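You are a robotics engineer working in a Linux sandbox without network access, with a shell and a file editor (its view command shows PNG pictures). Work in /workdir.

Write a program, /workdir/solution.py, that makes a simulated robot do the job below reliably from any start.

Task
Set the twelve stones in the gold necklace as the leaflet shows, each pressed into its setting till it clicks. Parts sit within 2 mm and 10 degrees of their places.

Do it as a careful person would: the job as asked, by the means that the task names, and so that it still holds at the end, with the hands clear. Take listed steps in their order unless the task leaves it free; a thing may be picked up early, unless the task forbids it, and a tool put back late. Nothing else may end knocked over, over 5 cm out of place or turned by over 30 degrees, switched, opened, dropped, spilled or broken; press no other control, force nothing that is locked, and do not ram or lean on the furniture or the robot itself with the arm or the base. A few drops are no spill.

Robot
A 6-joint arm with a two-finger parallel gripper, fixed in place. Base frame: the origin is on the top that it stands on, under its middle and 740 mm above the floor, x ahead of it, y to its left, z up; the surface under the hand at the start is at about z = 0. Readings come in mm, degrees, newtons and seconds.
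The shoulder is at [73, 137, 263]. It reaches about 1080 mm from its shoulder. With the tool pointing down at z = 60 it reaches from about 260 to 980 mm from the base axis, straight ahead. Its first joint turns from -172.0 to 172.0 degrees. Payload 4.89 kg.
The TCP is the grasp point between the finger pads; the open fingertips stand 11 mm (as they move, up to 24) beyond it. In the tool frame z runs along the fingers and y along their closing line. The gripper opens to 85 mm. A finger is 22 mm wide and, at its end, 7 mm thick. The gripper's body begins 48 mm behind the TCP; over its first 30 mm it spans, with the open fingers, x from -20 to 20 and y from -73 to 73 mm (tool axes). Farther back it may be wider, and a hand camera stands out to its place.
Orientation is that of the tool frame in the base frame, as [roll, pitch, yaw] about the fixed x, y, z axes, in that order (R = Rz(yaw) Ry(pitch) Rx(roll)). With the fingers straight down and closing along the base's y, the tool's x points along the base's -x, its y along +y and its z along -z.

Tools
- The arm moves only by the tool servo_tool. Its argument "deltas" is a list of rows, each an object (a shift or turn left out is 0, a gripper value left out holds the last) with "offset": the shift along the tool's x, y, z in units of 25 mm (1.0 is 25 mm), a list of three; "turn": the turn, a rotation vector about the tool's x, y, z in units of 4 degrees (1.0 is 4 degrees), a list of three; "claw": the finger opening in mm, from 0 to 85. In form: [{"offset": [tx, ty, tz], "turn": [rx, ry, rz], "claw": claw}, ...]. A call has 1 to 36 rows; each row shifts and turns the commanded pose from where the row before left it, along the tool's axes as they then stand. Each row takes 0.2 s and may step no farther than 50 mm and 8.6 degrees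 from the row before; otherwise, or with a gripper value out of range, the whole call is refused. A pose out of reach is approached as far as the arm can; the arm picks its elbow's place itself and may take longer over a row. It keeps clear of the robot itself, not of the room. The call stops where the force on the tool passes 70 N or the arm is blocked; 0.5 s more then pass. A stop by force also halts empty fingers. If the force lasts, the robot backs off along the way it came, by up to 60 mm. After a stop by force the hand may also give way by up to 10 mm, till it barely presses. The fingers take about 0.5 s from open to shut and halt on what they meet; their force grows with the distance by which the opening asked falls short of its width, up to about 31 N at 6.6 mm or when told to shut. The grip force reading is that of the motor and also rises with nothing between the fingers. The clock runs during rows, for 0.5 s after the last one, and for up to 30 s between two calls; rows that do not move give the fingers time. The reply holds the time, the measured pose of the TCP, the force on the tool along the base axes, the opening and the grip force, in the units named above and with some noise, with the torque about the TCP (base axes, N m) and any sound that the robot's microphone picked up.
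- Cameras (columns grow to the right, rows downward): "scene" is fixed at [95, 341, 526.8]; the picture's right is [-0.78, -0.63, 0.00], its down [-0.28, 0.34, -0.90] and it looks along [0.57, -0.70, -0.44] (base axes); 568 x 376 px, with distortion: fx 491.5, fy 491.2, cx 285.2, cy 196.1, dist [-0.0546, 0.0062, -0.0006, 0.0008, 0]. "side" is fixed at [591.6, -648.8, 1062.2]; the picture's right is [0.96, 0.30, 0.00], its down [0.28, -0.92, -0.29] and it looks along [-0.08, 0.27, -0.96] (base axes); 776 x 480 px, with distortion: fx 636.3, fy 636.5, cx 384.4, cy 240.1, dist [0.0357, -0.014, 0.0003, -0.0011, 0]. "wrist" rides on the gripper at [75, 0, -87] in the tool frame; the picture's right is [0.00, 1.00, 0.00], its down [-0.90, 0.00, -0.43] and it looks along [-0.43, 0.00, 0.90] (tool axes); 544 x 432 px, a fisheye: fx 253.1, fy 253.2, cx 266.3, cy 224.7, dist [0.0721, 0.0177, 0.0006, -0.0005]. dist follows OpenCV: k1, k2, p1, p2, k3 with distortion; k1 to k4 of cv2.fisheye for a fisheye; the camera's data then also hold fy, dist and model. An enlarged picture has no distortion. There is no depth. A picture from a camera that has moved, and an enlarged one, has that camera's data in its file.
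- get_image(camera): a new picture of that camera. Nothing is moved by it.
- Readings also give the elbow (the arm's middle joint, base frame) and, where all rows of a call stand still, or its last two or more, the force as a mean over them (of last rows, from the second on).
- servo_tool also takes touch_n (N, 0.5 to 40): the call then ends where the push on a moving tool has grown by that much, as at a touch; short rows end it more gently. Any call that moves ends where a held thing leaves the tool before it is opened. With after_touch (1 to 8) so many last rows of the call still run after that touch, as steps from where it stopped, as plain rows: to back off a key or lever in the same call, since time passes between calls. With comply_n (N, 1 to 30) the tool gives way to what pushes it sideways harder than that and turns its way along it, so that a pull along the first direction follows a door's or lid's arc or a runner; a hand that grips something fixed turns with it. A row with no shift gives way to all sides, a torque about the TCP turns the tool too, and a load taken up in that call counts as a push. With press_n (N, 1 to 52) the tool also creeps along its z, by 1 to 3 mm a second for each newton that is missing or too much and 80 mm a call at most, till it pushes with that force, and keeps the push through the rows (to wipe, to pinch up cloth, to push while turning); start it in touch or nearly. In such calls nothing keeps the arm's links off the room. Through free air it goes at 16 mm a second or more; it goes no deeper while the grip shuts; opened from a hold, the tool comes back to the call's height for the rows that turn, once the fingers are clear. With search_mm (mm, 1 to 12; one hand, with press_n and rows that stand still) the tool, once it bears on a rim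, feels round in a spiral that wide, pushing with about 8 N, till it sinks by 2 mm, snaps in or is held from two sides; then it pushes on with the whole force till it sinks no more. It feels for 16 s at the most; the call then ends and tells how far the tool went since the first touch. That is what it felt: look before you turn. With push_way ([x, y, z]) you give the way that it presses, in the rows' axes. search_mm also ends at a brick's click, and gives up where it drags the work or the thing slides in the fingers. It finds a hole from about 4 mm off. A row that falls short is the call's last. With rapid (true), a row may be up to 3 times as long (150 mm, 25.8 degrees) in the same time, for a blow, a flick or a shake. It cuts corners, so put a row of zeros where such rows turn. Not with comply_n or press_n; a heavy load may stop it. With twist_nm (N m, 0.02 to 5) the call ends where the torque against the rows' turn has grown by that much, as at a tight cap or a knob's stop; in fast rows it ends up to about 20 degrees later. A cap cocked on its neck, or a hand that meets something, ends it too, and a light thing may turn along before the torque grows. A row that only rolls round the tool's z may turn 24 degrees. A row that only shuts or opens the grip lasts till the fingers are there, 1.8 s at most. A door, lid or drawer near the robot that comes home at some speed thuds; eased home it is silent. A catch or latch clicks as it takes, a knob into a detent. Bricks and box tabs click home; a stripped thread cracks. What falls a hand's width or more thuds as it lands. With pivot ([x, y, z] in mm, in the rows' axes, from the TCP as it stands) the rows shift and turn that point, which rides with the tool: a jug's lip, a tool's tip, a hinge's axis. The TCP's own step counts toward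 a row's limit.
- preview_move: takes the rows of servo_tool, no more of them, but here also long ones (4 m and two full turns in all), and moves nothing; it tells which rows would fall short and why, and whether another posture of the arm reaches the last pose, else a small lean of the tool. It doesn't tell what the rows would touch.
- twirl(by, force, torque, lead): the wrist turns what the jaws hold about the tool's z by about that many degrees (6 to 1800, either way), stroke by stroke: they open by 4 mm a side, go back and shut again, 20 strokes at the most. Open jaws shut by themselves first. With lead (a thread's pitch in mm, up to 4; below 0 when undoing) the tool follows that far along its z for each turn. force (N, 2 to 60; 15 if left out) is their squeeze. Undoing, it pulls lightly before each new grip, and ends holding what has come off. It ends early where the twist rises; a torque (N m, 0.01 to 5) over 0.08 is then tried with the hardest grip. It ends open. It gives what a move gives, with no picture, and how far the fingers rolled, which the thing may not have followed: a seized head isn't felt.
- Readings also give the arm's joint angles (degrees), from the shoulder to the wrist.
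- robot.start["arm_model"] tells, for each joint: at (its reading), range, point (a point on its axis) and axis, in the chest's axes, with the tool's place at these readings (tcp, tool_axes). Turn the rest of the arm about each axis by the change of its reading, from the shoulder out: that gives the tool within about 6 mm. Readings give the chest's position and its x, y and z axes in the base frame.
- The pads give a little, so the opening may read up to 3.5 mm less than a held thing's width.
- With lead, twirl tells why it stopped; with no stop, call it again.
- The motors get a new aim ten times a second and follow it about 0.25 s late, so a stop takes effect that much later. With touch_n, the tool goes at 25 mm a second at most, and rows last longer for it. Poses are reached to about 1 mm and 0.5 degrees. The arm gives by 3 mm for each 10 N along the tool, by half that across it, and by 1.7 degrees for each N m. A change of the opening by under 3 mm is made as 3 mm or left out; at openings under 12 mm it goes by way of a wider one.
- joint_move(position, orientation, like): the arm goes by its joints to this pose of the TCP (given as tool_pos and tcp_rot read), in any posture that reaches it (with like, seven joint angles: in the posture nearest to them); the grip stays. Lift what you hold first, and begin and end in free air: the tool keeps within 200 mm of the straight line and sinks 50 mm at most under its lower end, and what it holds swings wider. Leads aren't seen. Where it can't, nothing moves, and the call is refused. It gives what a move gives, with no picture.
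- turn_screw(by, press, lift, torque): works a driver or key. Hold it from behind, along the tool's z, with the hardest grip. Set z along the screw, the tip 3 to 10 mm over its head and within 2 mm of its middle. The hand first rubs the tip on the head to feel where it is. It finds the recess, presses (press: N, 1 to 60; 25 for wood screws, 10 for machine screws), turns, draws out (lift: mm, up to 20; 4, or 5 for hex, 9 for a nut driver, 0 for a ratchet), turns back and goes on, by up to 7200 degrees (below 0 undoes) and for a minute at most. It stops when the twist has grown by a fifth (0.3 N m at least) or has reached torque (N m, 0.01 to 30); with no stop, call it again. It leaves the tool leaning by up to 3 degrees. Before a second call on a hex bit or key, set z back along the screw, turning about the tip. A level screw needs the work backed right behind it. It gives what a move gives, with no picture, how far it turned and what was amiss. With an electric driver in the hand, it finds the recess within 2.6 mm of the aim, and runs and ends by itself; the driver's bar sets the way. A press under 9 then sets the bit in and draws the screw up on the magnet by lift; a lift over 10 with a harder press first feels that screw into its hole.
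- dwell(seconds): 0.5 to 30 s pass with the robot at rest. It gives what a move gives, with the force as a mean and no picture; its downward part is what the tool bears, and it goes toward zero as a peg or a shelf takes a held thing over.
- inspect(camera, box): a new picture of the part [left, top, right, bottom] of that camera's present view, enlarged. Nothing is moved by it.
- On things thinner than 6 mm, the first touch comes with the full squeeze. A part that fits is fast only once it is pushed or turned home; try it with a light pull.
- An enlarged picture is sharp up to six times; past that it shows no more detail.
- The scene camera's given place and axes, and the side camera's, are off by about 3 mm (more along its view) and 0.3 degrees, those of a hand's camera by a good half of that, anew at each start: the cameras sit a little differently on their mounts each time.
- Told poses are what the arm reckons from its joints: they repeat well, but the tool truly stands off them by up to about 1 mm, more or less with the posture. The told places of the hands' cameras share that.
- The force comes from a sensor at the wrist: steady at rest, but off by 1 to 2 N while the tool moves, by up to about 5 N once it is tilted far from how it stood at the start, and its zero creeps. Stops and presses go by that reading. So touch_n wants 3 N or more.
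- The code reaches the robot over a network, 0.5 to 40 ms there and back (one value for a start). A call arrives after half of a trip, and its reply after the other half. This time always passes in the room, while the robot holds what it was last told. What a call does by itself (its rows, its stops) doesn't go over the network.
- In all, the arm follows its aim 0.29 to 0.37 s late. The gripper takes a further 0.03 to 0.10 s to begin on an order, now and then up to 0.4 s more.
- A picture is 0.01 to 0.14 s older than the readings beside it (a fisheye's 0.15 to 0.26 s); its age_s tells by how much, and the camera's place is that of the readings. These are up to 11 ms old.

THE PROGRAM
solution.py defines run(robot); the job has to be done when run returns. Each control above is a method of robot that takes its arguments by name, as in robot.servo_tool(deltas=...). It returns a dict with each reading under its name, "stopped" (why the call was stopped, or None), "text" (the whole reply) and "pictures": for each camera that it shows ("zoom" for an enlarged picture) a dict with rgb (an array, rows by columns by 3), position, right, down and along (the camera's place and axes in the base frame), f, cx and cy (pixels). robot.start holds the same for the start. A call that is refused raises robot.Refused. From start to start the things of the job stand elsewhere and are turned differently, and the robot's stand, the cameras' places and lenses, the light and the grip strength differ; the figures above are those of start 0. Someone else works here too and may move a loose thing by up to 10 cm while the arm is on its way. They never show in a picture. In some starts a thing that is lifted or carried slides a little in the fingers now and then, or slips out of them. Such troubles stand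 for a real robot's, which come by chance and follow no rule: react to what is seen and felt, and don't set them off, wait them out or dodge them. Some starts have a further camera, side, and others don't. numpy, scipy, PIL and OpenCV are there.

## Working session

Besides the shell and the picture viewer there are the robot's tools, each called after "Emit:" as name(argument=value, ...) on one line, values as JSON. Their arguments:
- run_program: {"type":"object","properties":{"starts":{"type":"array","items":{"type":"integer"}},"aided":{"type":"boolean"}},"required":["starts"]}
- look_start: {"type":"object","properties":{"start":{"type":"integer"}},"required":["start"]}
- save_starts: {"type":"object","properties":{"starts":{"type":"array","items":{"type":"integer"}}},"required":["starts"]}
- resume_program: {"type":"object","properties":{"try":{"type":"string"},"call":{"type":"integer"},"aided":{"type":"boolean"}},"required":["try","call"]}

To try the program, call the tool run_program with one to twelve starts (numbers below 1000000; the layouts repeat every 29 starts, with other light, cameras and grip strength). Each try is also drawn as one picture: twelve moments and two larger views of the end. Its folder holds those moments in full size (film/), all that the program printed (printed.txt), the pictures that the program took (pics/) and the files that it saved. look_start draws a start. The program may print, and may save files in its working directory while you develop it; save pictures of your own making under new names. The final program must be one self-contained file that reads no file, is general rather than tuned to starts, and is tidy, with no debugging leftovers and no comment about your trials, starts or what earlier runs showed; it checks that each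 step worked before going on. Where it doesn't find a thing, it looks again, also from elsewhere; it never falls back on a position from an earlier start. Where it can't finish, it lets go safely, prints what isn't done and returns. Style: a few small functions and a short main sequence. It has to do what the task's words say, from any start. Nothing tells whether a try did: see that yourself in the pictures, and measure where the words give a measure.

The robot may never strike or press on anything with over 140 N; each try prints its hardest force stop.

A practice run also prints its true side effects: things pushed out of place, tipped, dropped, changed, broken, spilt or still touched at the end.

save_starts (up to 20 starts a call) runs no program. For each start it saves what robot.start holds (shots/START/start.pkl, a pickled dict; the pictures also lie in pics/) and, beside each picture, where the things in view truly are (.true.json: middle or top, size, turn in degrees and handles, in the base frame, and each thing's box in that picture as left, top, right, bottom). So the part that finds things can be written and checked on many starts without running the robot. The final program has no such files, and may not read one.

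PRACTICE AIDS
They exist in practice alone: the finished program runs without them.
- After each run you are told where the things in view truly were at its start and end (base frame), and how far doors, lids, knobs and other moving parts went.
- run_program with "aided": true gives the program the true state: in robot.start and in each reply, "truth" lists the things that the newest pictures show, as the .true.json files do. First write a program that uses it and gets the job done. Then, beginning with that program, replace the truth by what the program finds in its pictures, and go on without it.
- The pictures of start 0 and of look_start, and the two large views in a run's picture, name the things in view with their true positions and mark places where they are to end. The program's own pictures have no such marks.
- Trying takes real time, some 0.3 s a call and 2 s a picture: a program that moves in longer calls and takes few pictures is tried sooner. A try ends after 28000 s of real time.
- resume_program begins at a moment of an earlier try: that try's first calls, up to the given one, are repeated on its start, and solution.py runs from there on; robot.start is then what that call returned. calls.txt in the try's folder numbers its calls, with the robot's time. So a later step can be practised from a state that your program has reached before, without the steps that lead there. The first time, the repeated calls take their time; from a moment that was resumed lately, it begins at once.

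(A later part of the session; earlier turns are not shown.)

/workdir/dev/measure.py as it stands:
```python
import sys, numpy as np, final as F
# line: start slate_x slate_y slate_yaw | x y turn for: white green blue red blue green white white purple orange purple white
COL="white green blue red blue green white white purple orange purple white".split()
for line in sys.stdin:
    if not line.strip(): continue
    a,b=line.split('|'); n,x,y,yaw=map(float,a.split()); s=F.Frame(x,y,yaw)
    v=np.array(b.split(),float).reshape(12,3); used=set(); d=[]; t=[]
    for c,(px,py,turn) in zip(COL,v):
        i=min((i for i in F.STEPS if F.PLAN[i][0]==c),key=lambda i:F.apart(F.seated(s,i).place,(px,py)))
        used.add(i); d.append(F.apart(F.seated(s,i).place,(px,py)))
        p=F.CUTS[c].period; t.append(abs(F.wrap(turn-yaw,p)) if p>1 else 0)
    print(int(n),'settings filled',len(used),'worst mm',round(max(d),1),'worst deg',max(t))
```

View /workdir/runs/036_start2020/film.png

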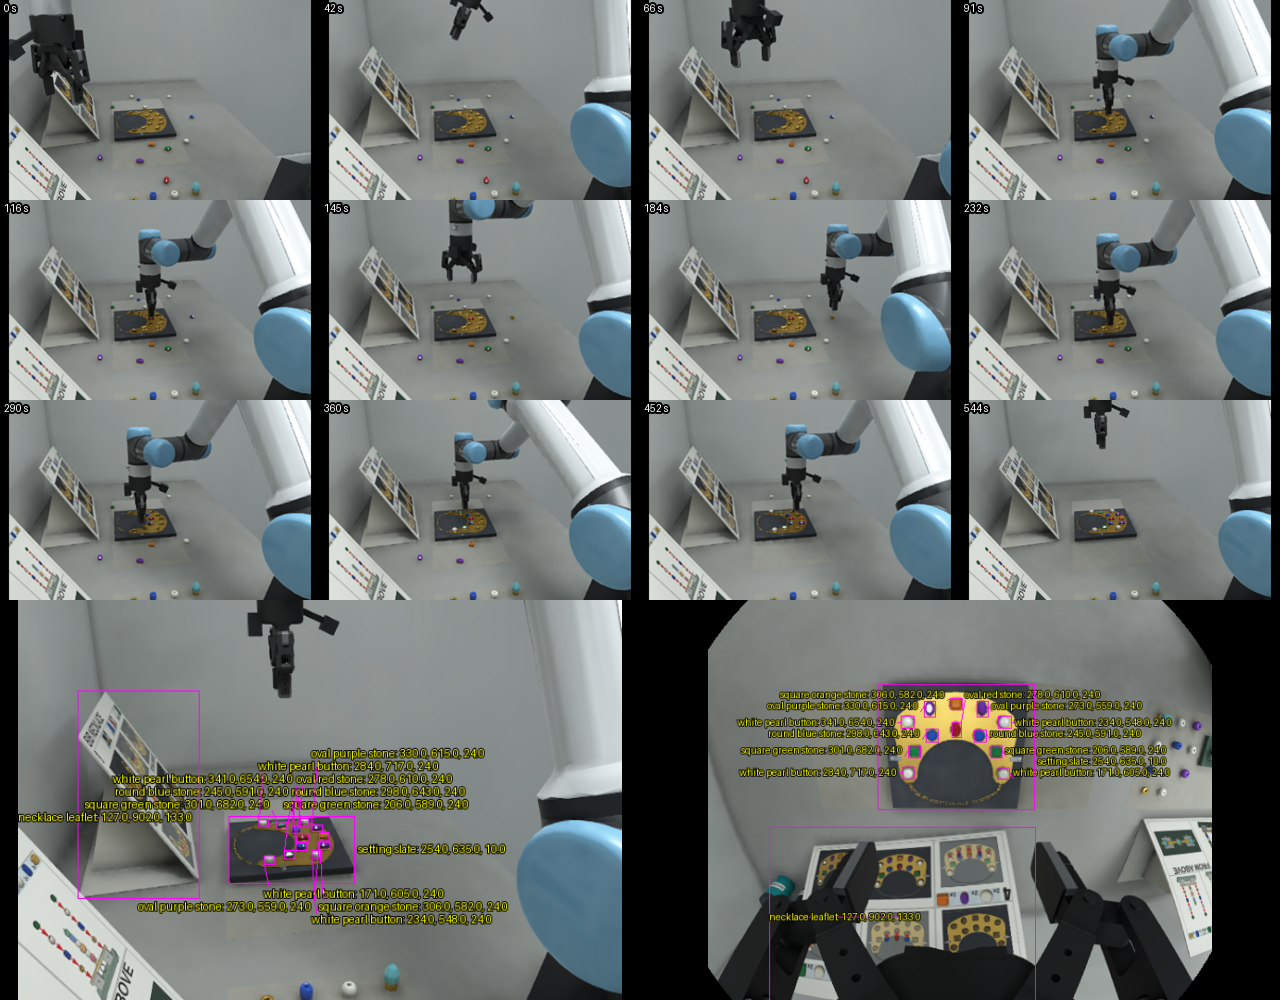

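Emit:
run_program(starts=[3001,3004,3007,3010,3013,3016,3019,3022,3025,3028], aided=false)

```text
start 3001: the program ran to its end; ended at 505 s after 332 calls; force stops 0; side effects: none; picture: runs/037_start3001/film.png
truly, at the start (base frame, mm): white pearl button middle [525.0, -422.0, 6.0], turned 23.0 degrees; square green stone middle [510.0, -536.0, 6.0], turned -68.0 degrees; round blue stone middle [896.0, -553.0, 6.0], turned -116.0 degrees; oval red stone middle [556.0, -167.0, 6.0], turned -155.0 degrees; round blue stone middle [563.0, -471.0, 6.0], turned -168.0 degrees; square green stone middle [602.0, -539.0, 6.0], turned -149.0 degrees; white pearl button middle [864.0, -656.0, 6.0], turned -117.0 degrees; white pearl button middle [669.0, -625.0, 6.0], turned -115.0 degrees; oval purple stone middle [440.0, -223.0, 6.0], turned -172.0 degrees; square orange stone middle [430.0, -381.0, 6.0], turned 0.0 degrees; oval purple stone middle [584.0, -249.0, 6.0], turned -21.0 degrees; white pearl button middle [841.0, -482.0, 6.0], turned -26.0 degrees; sun catcher leaflet middle [420.0, 222.0, 133.0], turned -45.0 degrees; white pearl bead middle [431.0, -23.0, 8.0], turned -173.0 degrees; purple round bead middle [359.0, -16.0, 9.0], turned -26.0 degrees; gold spacer bead middle [468.0, -60.0, 5.0], turned 17.0 degrees
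truly, at the end (base frame, mm): white pearl button middle [677.0, -313.0, 24.0], turned 24.0 degrees; square green stone middle [755.0, -442.0, 24.0], turned -45.0 degrees; round blue stone middle [716.0, -440.0, 24.0], turned -125.0 degrees; oval red stone middle [683.0, -420.0, 24.0], turned 136.0 degrees; round blue stone middle [663.0, -387.0, 24.0], turned -167.0 degrees; square green stone middle [661.0, -348.0, 24.0], turned -135.0 degrees; white pearl button middle [727.0, -483.0, 24.0], turned -105.0 degrees; white pearl button middle [620.0, -376.0, 24.0], turned -115.0 degrees; oval purple stone middle [688.0, -472.0, 24.0], turned 136.0 degrees; square orange stone middle [655.0, -448.0, 24.0], turned -45.0 degrees; oval purple stone middle [631.0, -415.0, 24.0], turned -44.0 degrees; white pearl button middle [790.0, -426.0, 24.0], turned -98.0 degrees; setting slate middle [707.0, -396.0, 10.0], turned -45.0 degrees; necklace leaflet middle [868.0, -204.0, 133.0], turned -44.0 degrees
All twelve stones are set.

start 3004: the program ran to its end; ended at 451 s after 279 calls; force stops 0; side effects: none; picture: runs/037_start3004/film.png
truly, at the start (base frame, mm): white pearl button middle [716.0, -382.0, 6.0], turned -142.0 degrees; square green stone middle [474.0, -159.0, 6.0], turned 85.0 degrees; round blue stone middle [721.0, -507.0, 6.0], turned 163.0 degrees; oval red stone middle [569.0, -111.0, 6.0], turned -139.0 degrees; round blue stone middle [834.0, -535.0, 6.0], turned 15.0 degrees; square green stone middle [816.0, -456.0, 6.0], turned 155.0 degrees; white pearl button middle [406.0, -302.0, 6.0], turned -42.0 degrees; white pearl button middle [586.0, -408.0, 6.0], turned -161.0 degrees; oval purple stone middle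 [420.0, -169.0, 6.0], turned -179.0 degrees; square orange stone middle [519.0, -147.0, 6.0], turned 67.0 degrees; oval purple stone middle [529.0, -21.0, 6.0], turned 163.0 degrees; white pearl button middle [585.0, -517.0, 6.0], turned -92.0 degrees; teal crystal drop middle [291.0, -31.0, 19.0], turned 135.0 degrees; setting slate middle [636.0, -255.0, 10.0], turned -45.0 degrees; white pearl bead middle [328.0, 9.0, 8.0], turned 123.0 degrees; white pearl bead middle [251.0, 12.0, 8.0], turned 90.0 degrees
truly, at the end (base frame, mm): white pearl button middle [718.0, -284.0, 24.0], turned -140.0 degrees; square green stone middle [589.0, -206.0, 24.0], turned 45.0 degrees; round blue stone middle [591.0, -245.0, 24.0], turned 164.0 degrees; oval red stone middle [611.0, -278.0, 24.0], turned -45.0 degrees; round blue stone middle [644.0, -298.0, 24.0], turned -26.0 degrees; square green stone middle [683.0, -300.0, 24.0], turned 135.0 degrees; white pearl button middle [548.0, -234.0, 24.0], turned -43.0 degrees; white pearl button middle [606.0, -171.0, 24.0], turned -160.0 degrees; oval purple stone middle [559.0, -273.0, 24.0], turned 135.0 degrees; square orange stone middle [583.0, -306.0, 24.0], turned 45.0 degrees; oval purple stone middle [616.0, -330.0, 24.0], turned 136.0 degrees; white pearl button middle [655.0, -341.0, 24.0], turned -92.0 degrees; setting slate middle [635.0, -254.0, 10.0], turned -45.0 degrees; necklace leaflet middle [835.0, -102.0, 133.0], turned -52.0 degrees
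All twelve stones are set.

start 3007: the program ran to its end; ended at 620 s after 404 calls; force stops 0; side effects: none; picture: runs/037_start3007/film.png
truly, at the start (base frame, mm): white pearl button middle [554.0, -425.0, 6.0], turned -160.0 degrees; square green stone middle [583.0, 18.0, 6.0], turned 29.0 degrees; round blue stone middle [605.0, -464.0, 6.0], turned -22.0 degrees; oval red stone middle [506.0, -115.0, 6.0], turned -71.0 degrees; round blue stone middle [860.0, -313.0, 6.0], turned 98.0 degrees; square green stone middle [750.0, -422.0, 6.0], turned 169.0 degrees; white pearl button middle [785.0, -545.0, 6.0], turned 162.0 degrees; white pearl button middle [965.0, -339.0, 6.0], turned 19.0 degrees; oval purple stone middle [372.0, -239.0, 6.0], turned 87.0 degrees; square orange stone middle [460.0, -361.0, 6.0], turned 176.0 degrees; oval purple stone middle [595.0, -106.0, 6.0], turned -88.0 degrees; white pearl button middle [926.0, -490.0, 6.0], turned -170.0 degrees; teal crystal drop middle [326.0, -66.0, 19.0], turned 135.0 degrees; white pearl bead middle [363.0, -27.0, 8.0], turned 123.0 degrees; blue barrel bead middle [401.0, 10.0, 10.0], turned 79.0 degrees; white pearl bead middle [286.0, -23.0, 8.0], turned 90.0 degrees
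truly, at the end (base frame, mm): white pearl button middle [641.0, -206.0, 24.0], turned -161.0 degrees; square green stone middle [718.0, -336.0, 24.0], turned 45.0 degrees; round blue stone middle [679.0, -333.0, 24.0], turned -7.0 degrees; oval red stone middle [646.0, -313.0, 24.0], turned 137.0 degrees; round blue stone middle [626.0, -280.0, 24.0], turned -167.0 degrees; square green stone middle [624.0, -241.0, 24.0], turned 135.0 degrees; white pearl button middle [584.0, -269.0, 24.0], turned 164.0 degrees; white pearl button middle [753.0, -319.0, 24.0], turned 38.0 degrees; oval purple stone middle [651.0, -365.0, 24.0], turned 138.0 degrees; square orange stone middle [618.0, -342.0, 24.0], turned 135.0 degrees; oval purple stone middle [594.0, -308.0, 24.0], turned -44.0 degrees; white pearl button middle [690.0, -376.0, 24.0], turned 165.0 degrees; setting slate middle [670.0, -289.0, 10.0], turned -45.0 degrees; necklace leaflet middle [843.0, -96.0, 133.0], turned -45.0 degrees
With 1 stones set: the blue stone is not where it was
With 1 stones set: stopped in row 3: the held thing left the tool; the commanded pose is now the measured one
All twelve stones are set.

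start 3010: the program ran to its end; ended at 506 s after 323 calls; force stops 0; side effects: none; picture: runs/037_start3010/film.png
truly, at the start (base frame, mm): white pearl button middle [495.0, -451.0, 6.0], turned 42.0 degrees; square green stone middle [503.0, -203.0, 6.0], turned -151.0 degrees; round blue stone middle [501.0, -362.0, 6.0], turned 55.0 degrees; oval red stone middle [648.0, -135.0, 6.0], turned 71.0 degrees; round blue stone middle [868.0, -437.0, 6.0], turned 59.0 degrees; square green stone middle [993.0, -386.0, 6.0], turned -53.0 degrees; white pearl button middle [780.0, -537.0, 6.0], turned -19.0 degrees; white pearl button middle [655.0, -629.0, 6.0], turned 94.0 degrees; oval purple stone middle [527.0, -149.0, 6.0], turned -135.0 degrees; square orange stone middle [616.0, -61.0, 6.0], turned 61.0 degrees; oval purple stone middle [383.0, -262.0, 6.0], turned 62.0 degrees; white pearl button middle [919.0, -449.0, 6.0], turned 156.0 degrees; teal crystal drop middle [362.0, -101.0, 19.0], turned 135.0 degrees; white pearl bead middle [399.0, -62.0, 8.0], turned 123.0 degrees; blue barrel bead middle [436.0, -25.0, 10.0], turned 79.0 degrees; blue barrel bead middle [355.0, -25.0, 10.0], turned -20.0 degrees
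truly, at the end (base frame, mm): white pearl button middle [677.0, -242.0, 24.0], turned 42.0 degrees; square green stone middle [661.0, -277.0, 24.0], turned -135.0 degrees; round blue stone middle [663.0, -316.0, 24.0], turned 56.0 degrees; oval red stone middle [683.0, -349.0, 24.0], turned 138.0 degrees; round blue stone middle [716.0, -369.0, 24.0], turned -10.0 degrees; square green stone middle [755.0, -371.0, 24.0], turned -45.0 degrees; white pearl button middle [620.0, -305.0, 24.0], turned -18.0 degrees; white pearl button middle [727.0, -412.0, 24.0], turned 94.0 degrees; oval purple stone middle [631.0, -344.0, 24.0], turned -44.0 degrees; square orange stone middle [654.0, -377.0, 24.0], turned 46.0 degrees; oval purple stone middle [688.0, -401.0, 24.0], turned 136.0 degrees; white pearl button middle [790.0, -355.0, 24.0], turned 134.0 degrees; setting slate middle [707.0, -325.0, 10.0], turned -45.0 degrees; necklace leaflet middle [825.0, -78.0, 133.0], turned -47.0 degrees
All twelve stones are set.

start 3013: the program ran to its end; ended at 476 s after 292 calls; force stops 0; side effects: none; picture: runs/037_start3013/film.png
truly, at the start (base frame, mm): white pearl button middle [607.0, -561.0, 6.0], turned 157.0 degrees; square green stone middle [280.0, -290.0, 6.0], turned -159.0 degrees; round blue stone middle [868.0, -589.0, 6.0], turned 20.0 degrees; oval red stone middle [499.0, -414.0, 6.0], turned -64.0 degrees; round blue stone middle [829.0, -613.0, 6.0], turned 4.0 degrees; square green stone middle [791.0, -535.0, 6.0], turned 109.0 degrees; white pearl button middle [511.0, -474.0, 6.0], turned -1.0 degrees; white pearl button middle [874.0, -364.0, 6.0], turned 179.0 degrees; oval purple stone middle [550.0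, -181.0, 6.0], turned -98.0 degrees; square orange stone middle [514.0, -114.0, 6.0], turned -109.0 degrees; oval purple stone middle [468.0, -458.0, 6.0], turned 5.0 degrees; white pearl button middle [842.0, -396.0, 6.0], turned 104.0 degrees; gold spacer bead middle [397.0, 10.0, 5.0], turned 17.0 degrees; blue barrel bead middle [366.0, -25.0, 10.0], turned 79.0 degrees; white pearl bead middle [361.0, 47.0, 8.0], turned -173.0 degrees; white pearl bead middle [328.0, -62.0, 8.0], turned 123.0 degrees
truly, at the end (base frame, mm): white pearl button middle [549.0, -304.0, 24.0], turned 158.0 degrees; square green stone middle [590.0, -277.0, 24.0], turned -136.0 degrees; round blue stone middle [644.0, -368.0, 24.0], turned 6.0 degrees; oval red stone middle [611.0, -348.0, 24.0], turned -45.0 degrees; round blue stone middle [591.0, -315.0, 24.0], turned -11.0 degrees; square green stone middle [683.0, -371.0, 24.0], turned 135.0 degrees; white pearl button middle [606.0, -242.0, 24.0], turned 0.0 degrees; white pearl button middle [655.0, -411.0, 24.0], turned 179.0 degrees; oval purple stone middle [616.0, -400.0, 24.0], turned -45.0 degrees; square orange stone middle [583.0, -376.0, 24.0], turned -136.0 degrees; oval purple stone middle [560.0, -343.0, 24.0], turned -44.0 degrees; white pearl button middle [718.0, -354.0, 24.0], turned 104.0 degrees; setting slate middle [635.0, -324.0, 10.0], turned -45.0 degrees; necklace leaflet middle [903.0, -192.0, 133.0], turned -48.0 degrees
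All twelve stones are set.

start 3016: the program ran to its end; ended at 490 s after 302 calls; force stops 0; side effects: none; picture: runs/037_start3016/film.png
truly, at the start (base frame, mm): white pearl button middle [463.0, -201.0, 6.0], turned 47.0 degrees; square green stone middle [338.0, -232.0, 6.0], turned -45.0 degrees; round blue stone middle [635.0, -584.0, 6.0], turned -158.0 degrees; oval red stone middle [472.0, -252.0, 6.0], turned 61.0 degrees; round blue stone middle [815.0, -542.0, 6.0], turned 75.0 degrees; square green stone middle [818.0, -424.0, 6.0], turned 11.0 degrees; white pearl button middle [745.0, -441.0, 6.0], turned -149.0 degrees; white pearl button middle [536.0, -456.0, 6.0], turned 31.0 degrees; oval purple stone middle [471.0, -417.0, 6.0], turned 121.0 degrees; square orange stone middle [359.0, -285.0, 6.0], turned -120.0 degrees; oval purple stone middle [373.0, -339.0, 6.0], turned 147.0 degrees; white pearl button middle [486.0, -467.0, 6.0], turned -126.0 degrees
truly, at the end (base frame, mm): white pearl button middle [606.0, -242.0, 24.0], turned 47.0 degrees; square green stone middle [590.0, -277.0, 24.0], turned -45.0 degrees; round blue stone middle [592.0, -316.0, 24.0], turned -158.0 degrees; oval red stone middle [612.0, -349.0, 24.0], turned 136.0 degrees; round blue stone middle [645.0, -369.0, 24.0], turned 34.0 degrees; square green stone middle [684.0, -371.0, 24.0], turned 46.0 degrees; white pearl button middle [719.0, -355.0, 24.0], turned -148.0 degrees; white pearl button middle [549.0, -305.0, 24.0], turned 31.0 degrees; oval purple stone middle [560.0, -344.0, 24.0], turned 135.0 degrees; square orange stone middle [583.0, -377.0, 24.0], turned -134.0 degrees; oval purple stone middle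 [617.0, -401.0, 24.0], turned 136.0 degrees; white pearl button middle [656.0, -412.0, 24.0], turned -127.0 degrees; setting slate middle [636.0, -325.0, 10.0], turned -45.0 degrees; necklace leaflet middle [765.0, -97.0, 133.0], turned -37.0 degrees
All twelve stones are set.

start 3019: the program ran to its end; ended at 469 s after 289 calls; force stops 0; side effects: none; picture: runs/037_start3019/film.png
truly, at the start (base frame, mm): white pearl button middle [461.0, -225.0, 6.0], turned 123.0 degrees; square green stone middle [450.0, -115.0, 6.0], turned -65.0 degrees; round blue stone middle [820.0, -283.0, 6.0], turned 47.0 degrees; oval red stone middle [557.0, -67.0, 6.0], turned -86.0 degrees; round blue stone middle [633.0, -480.0, 6.0], turned 65.0 degrees; square green stone middle [596.0, -519.0, 6.0], turned 111.0 degrees; white pearl button middle [781.0, -471.0, 6.0], turned -165.0 degrees; white pearl button middle [812.0, -411.0, 6.0], turned 101.0 degrees; oval purple stone middle [369.0, -238.0, 6.0], turned -153.0 degrees; square orange stone middle [553.0, 5.0, 6.0], turned -75.0 degrees; oval purple stone middle [511.0, -134.0, 6.0], turned 41.0 degrees; white pearl button middle [947.0, -418.0, 6.0], turned 55.0 degrees; gold spacer bead middle [397.0, 81.0, 5.0], turned 17.0 degrees; white pearl bead middle [361.0, 118.0, 8.0], turned -173.0 degrees; blue barrel bead middle [366.0, 46.0, 10.0], turned 79.0 degrees; sun catcher leaflet middle [349.0, 363.0, 133.0], turned -45.0 degrees
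truly, at the end (base frame, mm): white pearl button middle [606.0, -171.0, 24.0], turned 102.0 degrees; square green stone middle [589.0, -206.0, 24.0], turned -45.0 degrees; round blue stone middle [591.0, -245.0, 24.0], turned 59.0 degrees; oval red stone middle [611.0, -278.0, 24.0], turned -44.0 degrees; round blue stone middle [644.0, -298.0, 24.0], turned 66.0 degrees; square green stone middle [683.0, -300.0, 24.0], turned 135.0 degrees; white pearl button middle [549.0, -234.0, 24.0], turned -166.0 degrees; white pearl button middle [718.0, -284.0, 24.0], turned 101.0 degrees; oval purple stone middle [616.0, -330.0, 24.0], turned -43.0 degrees; square orange stone middle [583.0, -306.0, 24.0], turned -44.0 degrees; oval purple stone middle [559.0, -273.0, 24.0], turned 135.0 degrees; white pearl button middle [655.0, -341.0, 24.0], turned 20.0 degrees; setting slate middle [635.0, -254.0, 10.0], turned -45.0 degrees; necklace leaflet middle [838.0, -93.0, 133.0], turned -50.0 degrees
All twelve stones are set.

start 3022: the program ran to its end; ended at 439 s after 266 calls; force stops 0; side effects: none; picture: runs/037_start3022/film.png
truly, at the start (base frame, mm): white pearl button middle [424.0, -152.0, 6.0], turned -29.0 degrees; square green stone middle [690.0, -481.0, 6.0], turned -14.0 degrees; round blue stone middle [709.0, -519.0, 6.0], turned -3.0 degrees; oval red stone middle [462.0, -102.0, 6.0], turned -178.0 degrees; round blue stone middle [870.0, -505.0, 6.0], turned -167.0 degrees; square green stone middle [721.0, -442.0, 6.0], turned 147.0 degrees; white pearl button middle [770.0, -479.0, 6.0], turned -118.0 degrees; white pearl button middle [710.0, -594.0, 6.0], turned -45.0 degrees; oval purple stone middle [514.0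, -55.0, 6.0], turned 159.0 degrees; square orange stone middle [499.0, -391.0, 6.0], turned 143.0 degrees; oval purple stone middle [512.0, -447.0, 6.0], turned -150.0 degrees; white pearl button middle [659.0, -591.0, 6.0], turned 151.0 degrees
truly, at the end (base frame, mm): white pearl button middle [605.0, -242.0, 24.0], turned -30.0 degrees; square green stone middle [683.0, -371.0, 24.0], turned -45.0 degrees; round blue stone middle [591.0, -316.0, 24.0], turned -3.0 degrees; oval red stone middle [611.0, -349.0, 24.0], turned 136.0 degrees; round blue stone middle [644.0, -369.0, 24.0], turned -176.0 degrees; square green stone middle [589.0, -277.0, 24.0], turned -136.0 degrees; white pearl button middle [718.0, -355.0, 24.0], turned -118.0 degrees; white pearl button middle [655.0, -412.0, 24.0], turned -45.0 degrees; oval purple stone middle [616.0, -401.0, 24.0], turned 136.0 degrees; square orange stone middle [582.0, -377.0, 24.0], turned 136.0 degrees; oval purple stone middle [559.0, -344.0, 24.0], turned -44.0 degrees; white pearl button middle [548.0, -305.0, 24.0], turned 152.0 degrees; setting slate middle [635.0, -325.0, 10.0], turned -45.0 degrees; necklace leaflet middle [813.0, -124.0, 133.0], turned -49.0 degrees
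All twelve stones are set.

start 3025: the program ran to its end; ended at 500 s after 309 calls; force stops 0; side effects: none; picture: runs/037_start3025/film.png
truly, at the start (base frame, mm): white pearl button middle [642.0, -107.0, 6.0], turned -136.0 degrees; square green stone middle [518.0, -398.0, 6.0], turned 28.0 degrees; round blue stone middle [981.0, -489.0, 6.0], turned 5.0 degrees; oval red stone middle [489.0, -295.0, 6.0], turned 91.0 degrees; round blue stone middle [600.0, -458.0, 6.0], turned 84.0 degrees; square green stone middle [780.0, -488.0, 6.0], turned 0.0 degrees; white pearl button middle [603.0, -530.0, 6.0], turned -158.0 degrees; white pearl button middle [463.0, -355.0, 6.0], turned 78.0 degrees; oval purple stone middle [462.0, -160.0, 6.0], turned -94.0 degrees; square orange stone middle [615.0, -155.0, 6.0], turned 65.0 degrees; oval purple stone middle [517.0, -149.0, 6.0], turned -3.0 degrees; white pearl button middle [849.0, -527.0, 6.0], turned -86.0 degrees
truly, at the end (base frame, mm): white pearl button middle [677.0, -242.0, 24.0], turned -137.0 degrees; square green stone middle [661.0, -277.0, 24.0], turned 45.0 degrees; round blue stone middle [716.0, -369.0, 24.0], turned -10.0 degrees; oval red stone middle [683.0, -349.0, 24.0], turned 136.0 degrees; round blue stone middle [663.0, -316.0, 24.0], turned 84.0 degrees; square green stone middle [755.0, -371.0, 24.0], turned -45.0 degrees; white pearl button middle [727.0, -412.0, 24.0], turned -159.0 degrees; white pearl button middle [620.0, -305.0, 24.0], turned 78.0 degrees; oval purple stone middle [688.0, -401.0, 24.0], turned -44.0 degrees; square orange stone middle [654.0, -377.0, 24.0], turned 45.0 degrees; oval purple stone middle [631.0,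 -344.0, 24.0], turned -45.0 degrees; white pearl button middle [790.0, -355.0, 24.0], turned -111.0 degrees; setting slate middle [707.0, -325.0, 10.0], turned -45.0 degrees; necklace leaflet middle [839.0, -100.0, 133.0], turned -46.0 degrees
All twelve stones are set.

start 3028: the program ran to its end; ended at 436 s after 279 calls; force stops 0; side effects: none; picture: runs/037_start3028/film.png
truly, at the start (base frame, mm): white pearl button middle [481.0, -239.0, 6.0], turned -66.0 degrees; square green stone middle [523.0, -134.0, 6.0], turned -116.0 degrees; round blue stone middle [652.0, -466.0, 6.0], turned 22.0 degrees; oval red stone middle [547.0, -75.0, 6.0], turned 158.0 degrees; round blue stone middle [647.0, -583.0, 6.0], turned -99.0 degrees; square green stone middle [975.0, -363.0, 6.0], turned 93.0 degrees; white pearl button middle [745.0, -465.0, 6.0], turned -165.0 degrees; white pearl button middle [466.0, -299.0, 6.0], turned -64.0 degrees; oval purple stone middle [543.0, -178.0, 6.0], turned 144.0 degrees; square orange stone middle [448.0, -150.0, 6.0], turned -165.0 degrees; oval purple stone middle [513.0, -466.0, 6.0], turned -34.0 degrees; white pearl button middle [803.0, -511.0, 6.0], turned -163.0 degrees; setting slate middle [672.0, -290.0, 10.0], turned -45.0 degrees
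truly, at the end (base frame, mm): white pearl button middle [641.0, -207.0, 24.0], turned -66.0 degrees; square green stone middle [719.0, -336.0, 24.0], turned -135.0 degrees; round blue stone middle [627.0, -281.0, 24.0], turned 22.0 degrees; oval red stone middle [647.0, -314.0, 24.0], turned 136.0 degrees; round blue stone middle [680.0, -334.0, 24.0], turned -99.0 degrees; square green stone middle [625.0, -242.0, 24.0], turned 45.0 degrees; white pearl button middle [754.0, -319.0, 24.0], turned -165.0 degrees; white pearl button middle [584.0, -270.0, 24.0], turned -63.0 degrees; oval purple stone middle [595.0, -309.0, 24.0], turned 135.0 degrees; square orange stone middle [619.0, -342.0, 24.0], turned -135.0 degrees; oval purple stone middle [652.0, -366.0, 24.0], turned -45.0 degrees; white pearl button middle [691.0, -377.0, 24.0], turned -164.0 degrees; setting slate middle [671.0, -290.0, 10.0], turned -45.0 degrees; necklace leaflet middle [774.0, -42.0, 133.0], turned -39.0 degrees
All twelve stones are set.
```

```bash
cd /workdir/dev && python measure.py <<'EOF'
3001 707 -396 -45 | 677 -313 24 755 -442 -45 716 -440 -125 683 -420 136 663 -387 -167 661 -348 -135 727 -483 -105 620 -376 -115 688 -472 136 655 -448 -45 631 -415 -44 790 -426 -98
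3004 635 -254 -45 | 718 -284 -140 589 -206 45 591 -245 164 611 -278 -45 644 -298 -26 683 -300 135 548 -234 -43 606 -171 -160 559 -273 135 583 -306 45 616 -330 136 655 -341 -92
3007 670 -289 -45 | 641 -206 -161 718 -336 45 679 -333 -7 646 -313 137 626 -280 -167 624 -241 135 584 -269 164 753 -319 38 651 -365 138 618 -342 135 594 -308 -44 690 -376 165
3010 707 -325 -45 | 677 -242 42 661 -277 -135 663 -316 56 683 -349 138 716 -369 -10 755 -371 -45 620 -305 -18 727 -412 94 631 -344 -44 654 -377 46 688 -401 136 790 -355 134
3013 635 -324 -45 | 549 -304 158 590 -277 -136 644 -368 6 611 -348 -45 591 -315 -11 683 -371 135 606 -242 0 655 -411 179 616 -400 -45 583 -376 -136 560 -343 -44 718 -354 104
3016 636 -325 -45 | 606 -242 47 590 -277 -45 592 -316 -158 612 -349 136 645 -369 34 684 -371 46 719 -355 -148 549 -305 31 560 -344 135 583 -377 -134 617 -401 136 656 -412 -127
3019 635 -254 -45 | 606 -171 102 589 -206 -45 591 -245 59 611 -278 -44 644 -298 66 683 -300 135 549 -234 -166 718 -284 101 616 -330 -43 583 -306 -44 559 -273 135 655 -341 20
3022 635 -325 -45 | 605 -242 -30 683 -371 -45 591 -316 -3 611 -349 136 644 -369 -176 589 -277 -136 718 -355 -118 655 -412 -45 616 -401 136 582 -377 136 559 -344 -44 548 -305 152
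3025 707 -325 -45 | 677 -242 -137 661 -277 45 716 -369 -10 683 -349 136 663 -316 84 755 -371 -45 727 -412 -159 620 -305 78 688 -401 -44 654 -377 45 631 -344 -45 790 -355 -111
3028 671 -290 -45 | 641 -207 -66 719 -336 -135 627 -281 22 647 -314 136 680 -334 -99 625 -242 45 754 -319 -165 584 -270 -63 595 -309 135 619 -342 -135 652 -366 -45 691 -377 -164
EOF
cd .. && md5sum solution.py && sed -n 1,75p solution.py && grep -n "leaflet" solution.py
```

```text
3001 settings filled 12 worst mm 0.5 worst deg 1.0
3004 settings filled 12 worst mm 0.6 worst deg 1.0
3007 settings filled 12 worst mm 1.1 worst deg 3.0
3010 settings filled 12 worst mm 0.8 worst deg 3.0
3013 settings filled 12 worst mm 1.3 worst deg 1.0
3016 settings filled 12 worst mm 0.8 worst deg 1.0
3019 settings filled 12 worst mm 0.8 worst deg 2.0
3022 settings filled 12 worst mm 0.8 worst deg 1.0
3025 settings filled 12 worst mm 0.8 worst deg 1.0
3028 settings filled 12 worst mm 0.6 worst deg 1.0
5197ab3b3b853a5af77de1b77a53bdcf  solution.py
"""Set the twelve stones in the bib necklace, in the places and the order that its leaflet shows.

Lengths are in mm, angles in degrees and forces in newtons.
"""
from collections import namedtuple
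from contextlib import suppress

import cv2
import numpy as np
from scipy.optimize import least_squares
from scipy.spatial.transform import Rotation

Pose = namedtuple("Pose", "pos yaw lean")
Stone = namedtuple("Stone", "colour place yaw tilt", defaults=[0])  # place: under its middle
Cut = namedtuple("Cut", "outline width period layers")

# The leaflet's three steps: each stone's colour, and its setting's place from the slate's middle.
PLAN = [("red", 0, -33.9), ("blue", -37.5, -24.6), ("blue", 37.5, -24.6),
        ("green", -66.3, 1.3), ("green", 66.3, 1.3), ("white", -79.5, 37.7), ("white", 79.5, 37.7),
        ("orange", 0, -73.9), ("purple", -40, -67), ("purple", 40, -67),
        ("white", -75.5, -47.2), ("white", 75.5, -47.2)]
STEPS = range(len(PLAN))
SETTINGS = np.array([place for _, *place in PLAN])
SLATE_HALF, SLATE_Z, FLOOR_Z, STONE_HEIGHT = np.array([115, 107.5]), 15.5, 18, 13
PARKING = (0, 35, SLATE_Z)  # the bare slate inside the chain
STATIONS = [(0, 40), (280, 120), (280, -190), (0, -230), (-280, -190), (-280, 120)]
LEAFLET_HALF, LEAFLET_TOP = 216, 271
LEAFLET_UP, LEAFLET_FACE = np.array([0, 0.5, 0.866]), np.array([0, -0.866, 0.5])  # it leans back
LEAFLET_PANELS = [(-191, -79, 16, 107), (-61, 61, 23, 123), (79, 191, 14, 117)]  # its bottom row

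# A shape is a stack of outlines: scale, height, and the shade that it is sketched in from there up.
BAND, BODY, TOP = 20, 40, 50
GEM = [(1, 0, BAND), (1, 3.5, BODY), (1, 8.5, BODY), (0.57, 12.5, TOP)]
DOME = [(1, 0, BAND), (1, 3.5, BODY), (1, 8.5, BODY), (0.83, 11.3, BODY)]
FLOOR = [(0.8, 0, BODY)]
CIRCLE = np.array([(np.cos(a), np.sin(a)) for a in np.arange(16) * np.pi / 8])
CORNERS = np.array([(8.5, 6.4), (6.4, 8.5), (-6.4, 8.5), (-8.5, 6.4)])
OVAL = Cut(CIRCLE * (11.5, 7.5), 15, 180, GEM)
SQUARE = Cut(np.vstack([CORNERS, -CORNERS]), 17, 90, GEM)
ROUND, PEARL = Cut(CIRCLE * 9, 18, 1, GEM), Cut(CIRCLE * 9, 18, 1, DOME)
CUTS = dict(red=OVAL, purple=OVAL, green=SQUARE, orange=SQUARE, blue=ROUND, white=PEARL, gold=ROUND)
TIPPED = (90, 133, 180)  # how a fallen stone can rest: on its side, on a facet and on its top
HUES = dict(red=(355, 15), orange=(25, 13), green=(145, 25), blue=(222, 17), purple=(272, 20))

SHOULDER, UPPER_ARM, FOREARM = np.array([60, 0, 263]), 425, 392
TIP = 24.3  # how far the shut fingertips stand beyond the TCP
GRIP_Z, CARRY_Z, HIGH_Z = 27.8, 68, 310
STILL = {"offset": [0, 0, 0]}
ATTEMPTS = 20


class Trouble(Exception):
    """A step did not work; the bench has to be looked over again."""


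# Geometry

def wrap(angle, period=360):
    return (angle + period / 2) % period - period / 2


def spin(yaw):
    c, s = np.cos(np.radians(yaw)), np.sin(np.radians(yaw))
    return np.array([[c, -s, 0], [s, c, 0], [0, 0, 1]])


def tool_axes(yaw, lean):
    return Rotation.from_euler("xyz", (180, lean, yaw), degrees=True).as_matrix()


def at_height(points, z):
    xy = np.asarray(points, float)[..., :2]
    return np.concatenate([xy, np.full_like(xy[..., :1], z)], -1)


1:"""Set the twelve stones in the bib necklace, in the places and the order that its leaflet shows.
17:# The leaflet's three steps: each stone's colour, and its setting's place from the slate's middle.
111:        self.slate = self.leaflet = None
383:def in_front(leaflet, pose):
384:    """The nearest pose in the free room in front of the leaflet."""
385:    across, behind, z = leaflet.from_base(pose.pos)
386:    return pose._replace(pos=leaflet.to_base((across, min(behind, -80), z)))
392:        for gate in in_front(bench.leaflet, hand.pose), in_front(bench.leaflet, goal):
457:    """Points round the edges of the leaflet's lowest pictures."""
465:def find_leaflet(hand, slate, drift):
466:    """Where the leaflet stands, from the contrast between its pictures and their white margins."""
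478:        raise Trouble("the leaflet was not found")
482:def hidden(leaflet, view, point):
483:    """Whether the line of sight to the point meets the leaflet."""
484:    eye, point = leaflet.from_base(view.eye), leaflet.from_base(point)
505:            if not hidden(bench.leaflet, views[0], point):
516:    """Find the slate, the leaflet and the stones, from somewhat other places at each attempt."""
520:    bench.leaflet = find_leaflet(hand, bench.slate, drift)
536:    """The least gap between the hand and the leaflet, the slate or the stones lying about."""
539:    local, z = bench.leaflet.from_base(centres), centres[:, 2]
576:        entry = np.linspace(in_front(bench.leaflet, hovering(grasp)).pos, hovering(grasp).pos, 4)
581:            if room > -8 and cost < best[0] and hand.can_follow([in_front(bench.leaflet, hand.pose), *way]):
742:    if bench.leaflet and hand.pos[2] < HIGH_Z - 5:
743:        hand.move(*in_front(bench.leaflet, hand.pose))
```

View /workdir/runs/037_start3007/film.png

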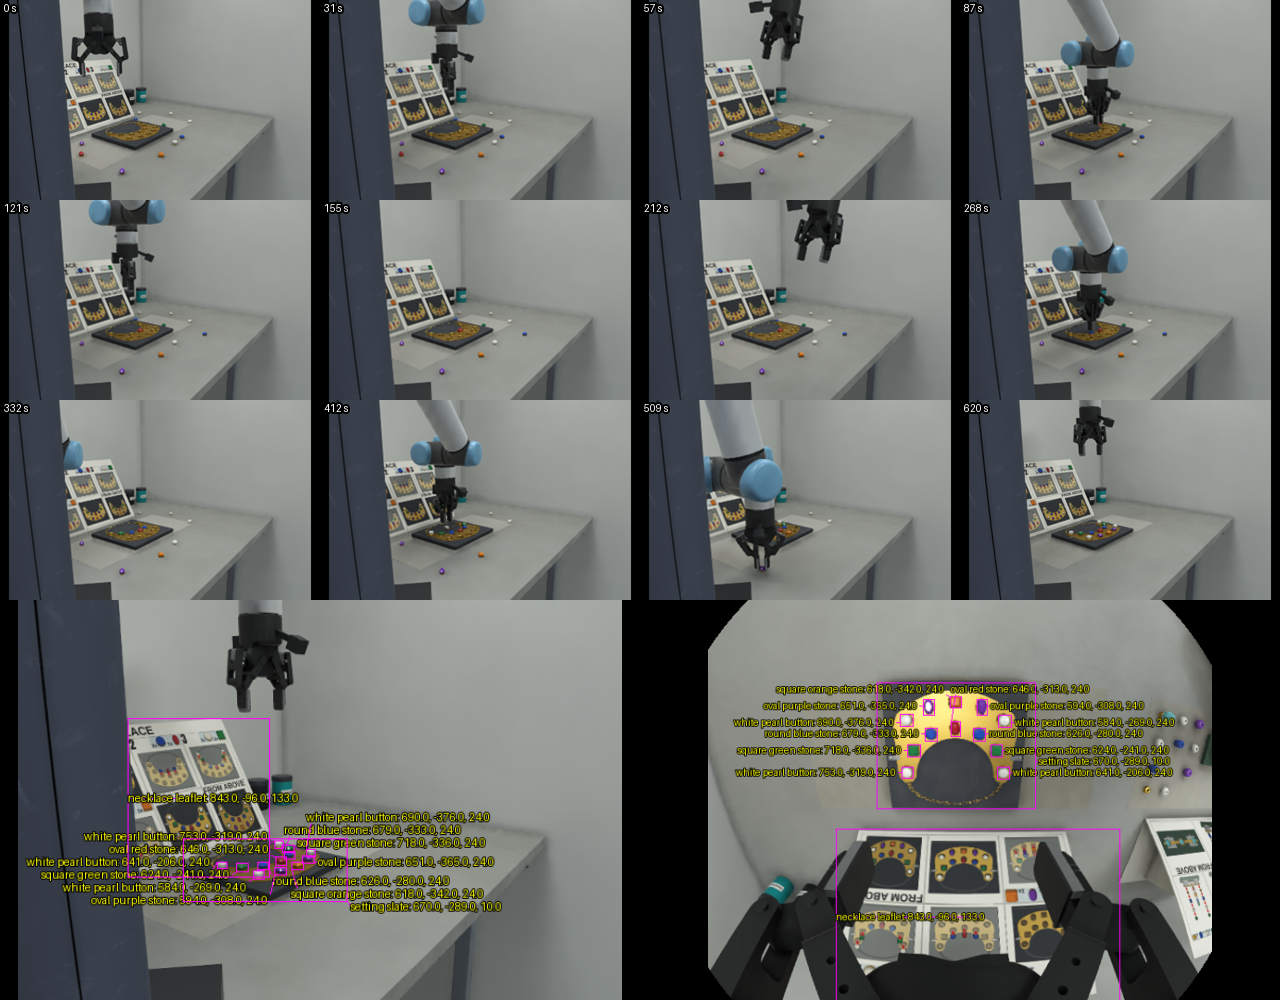

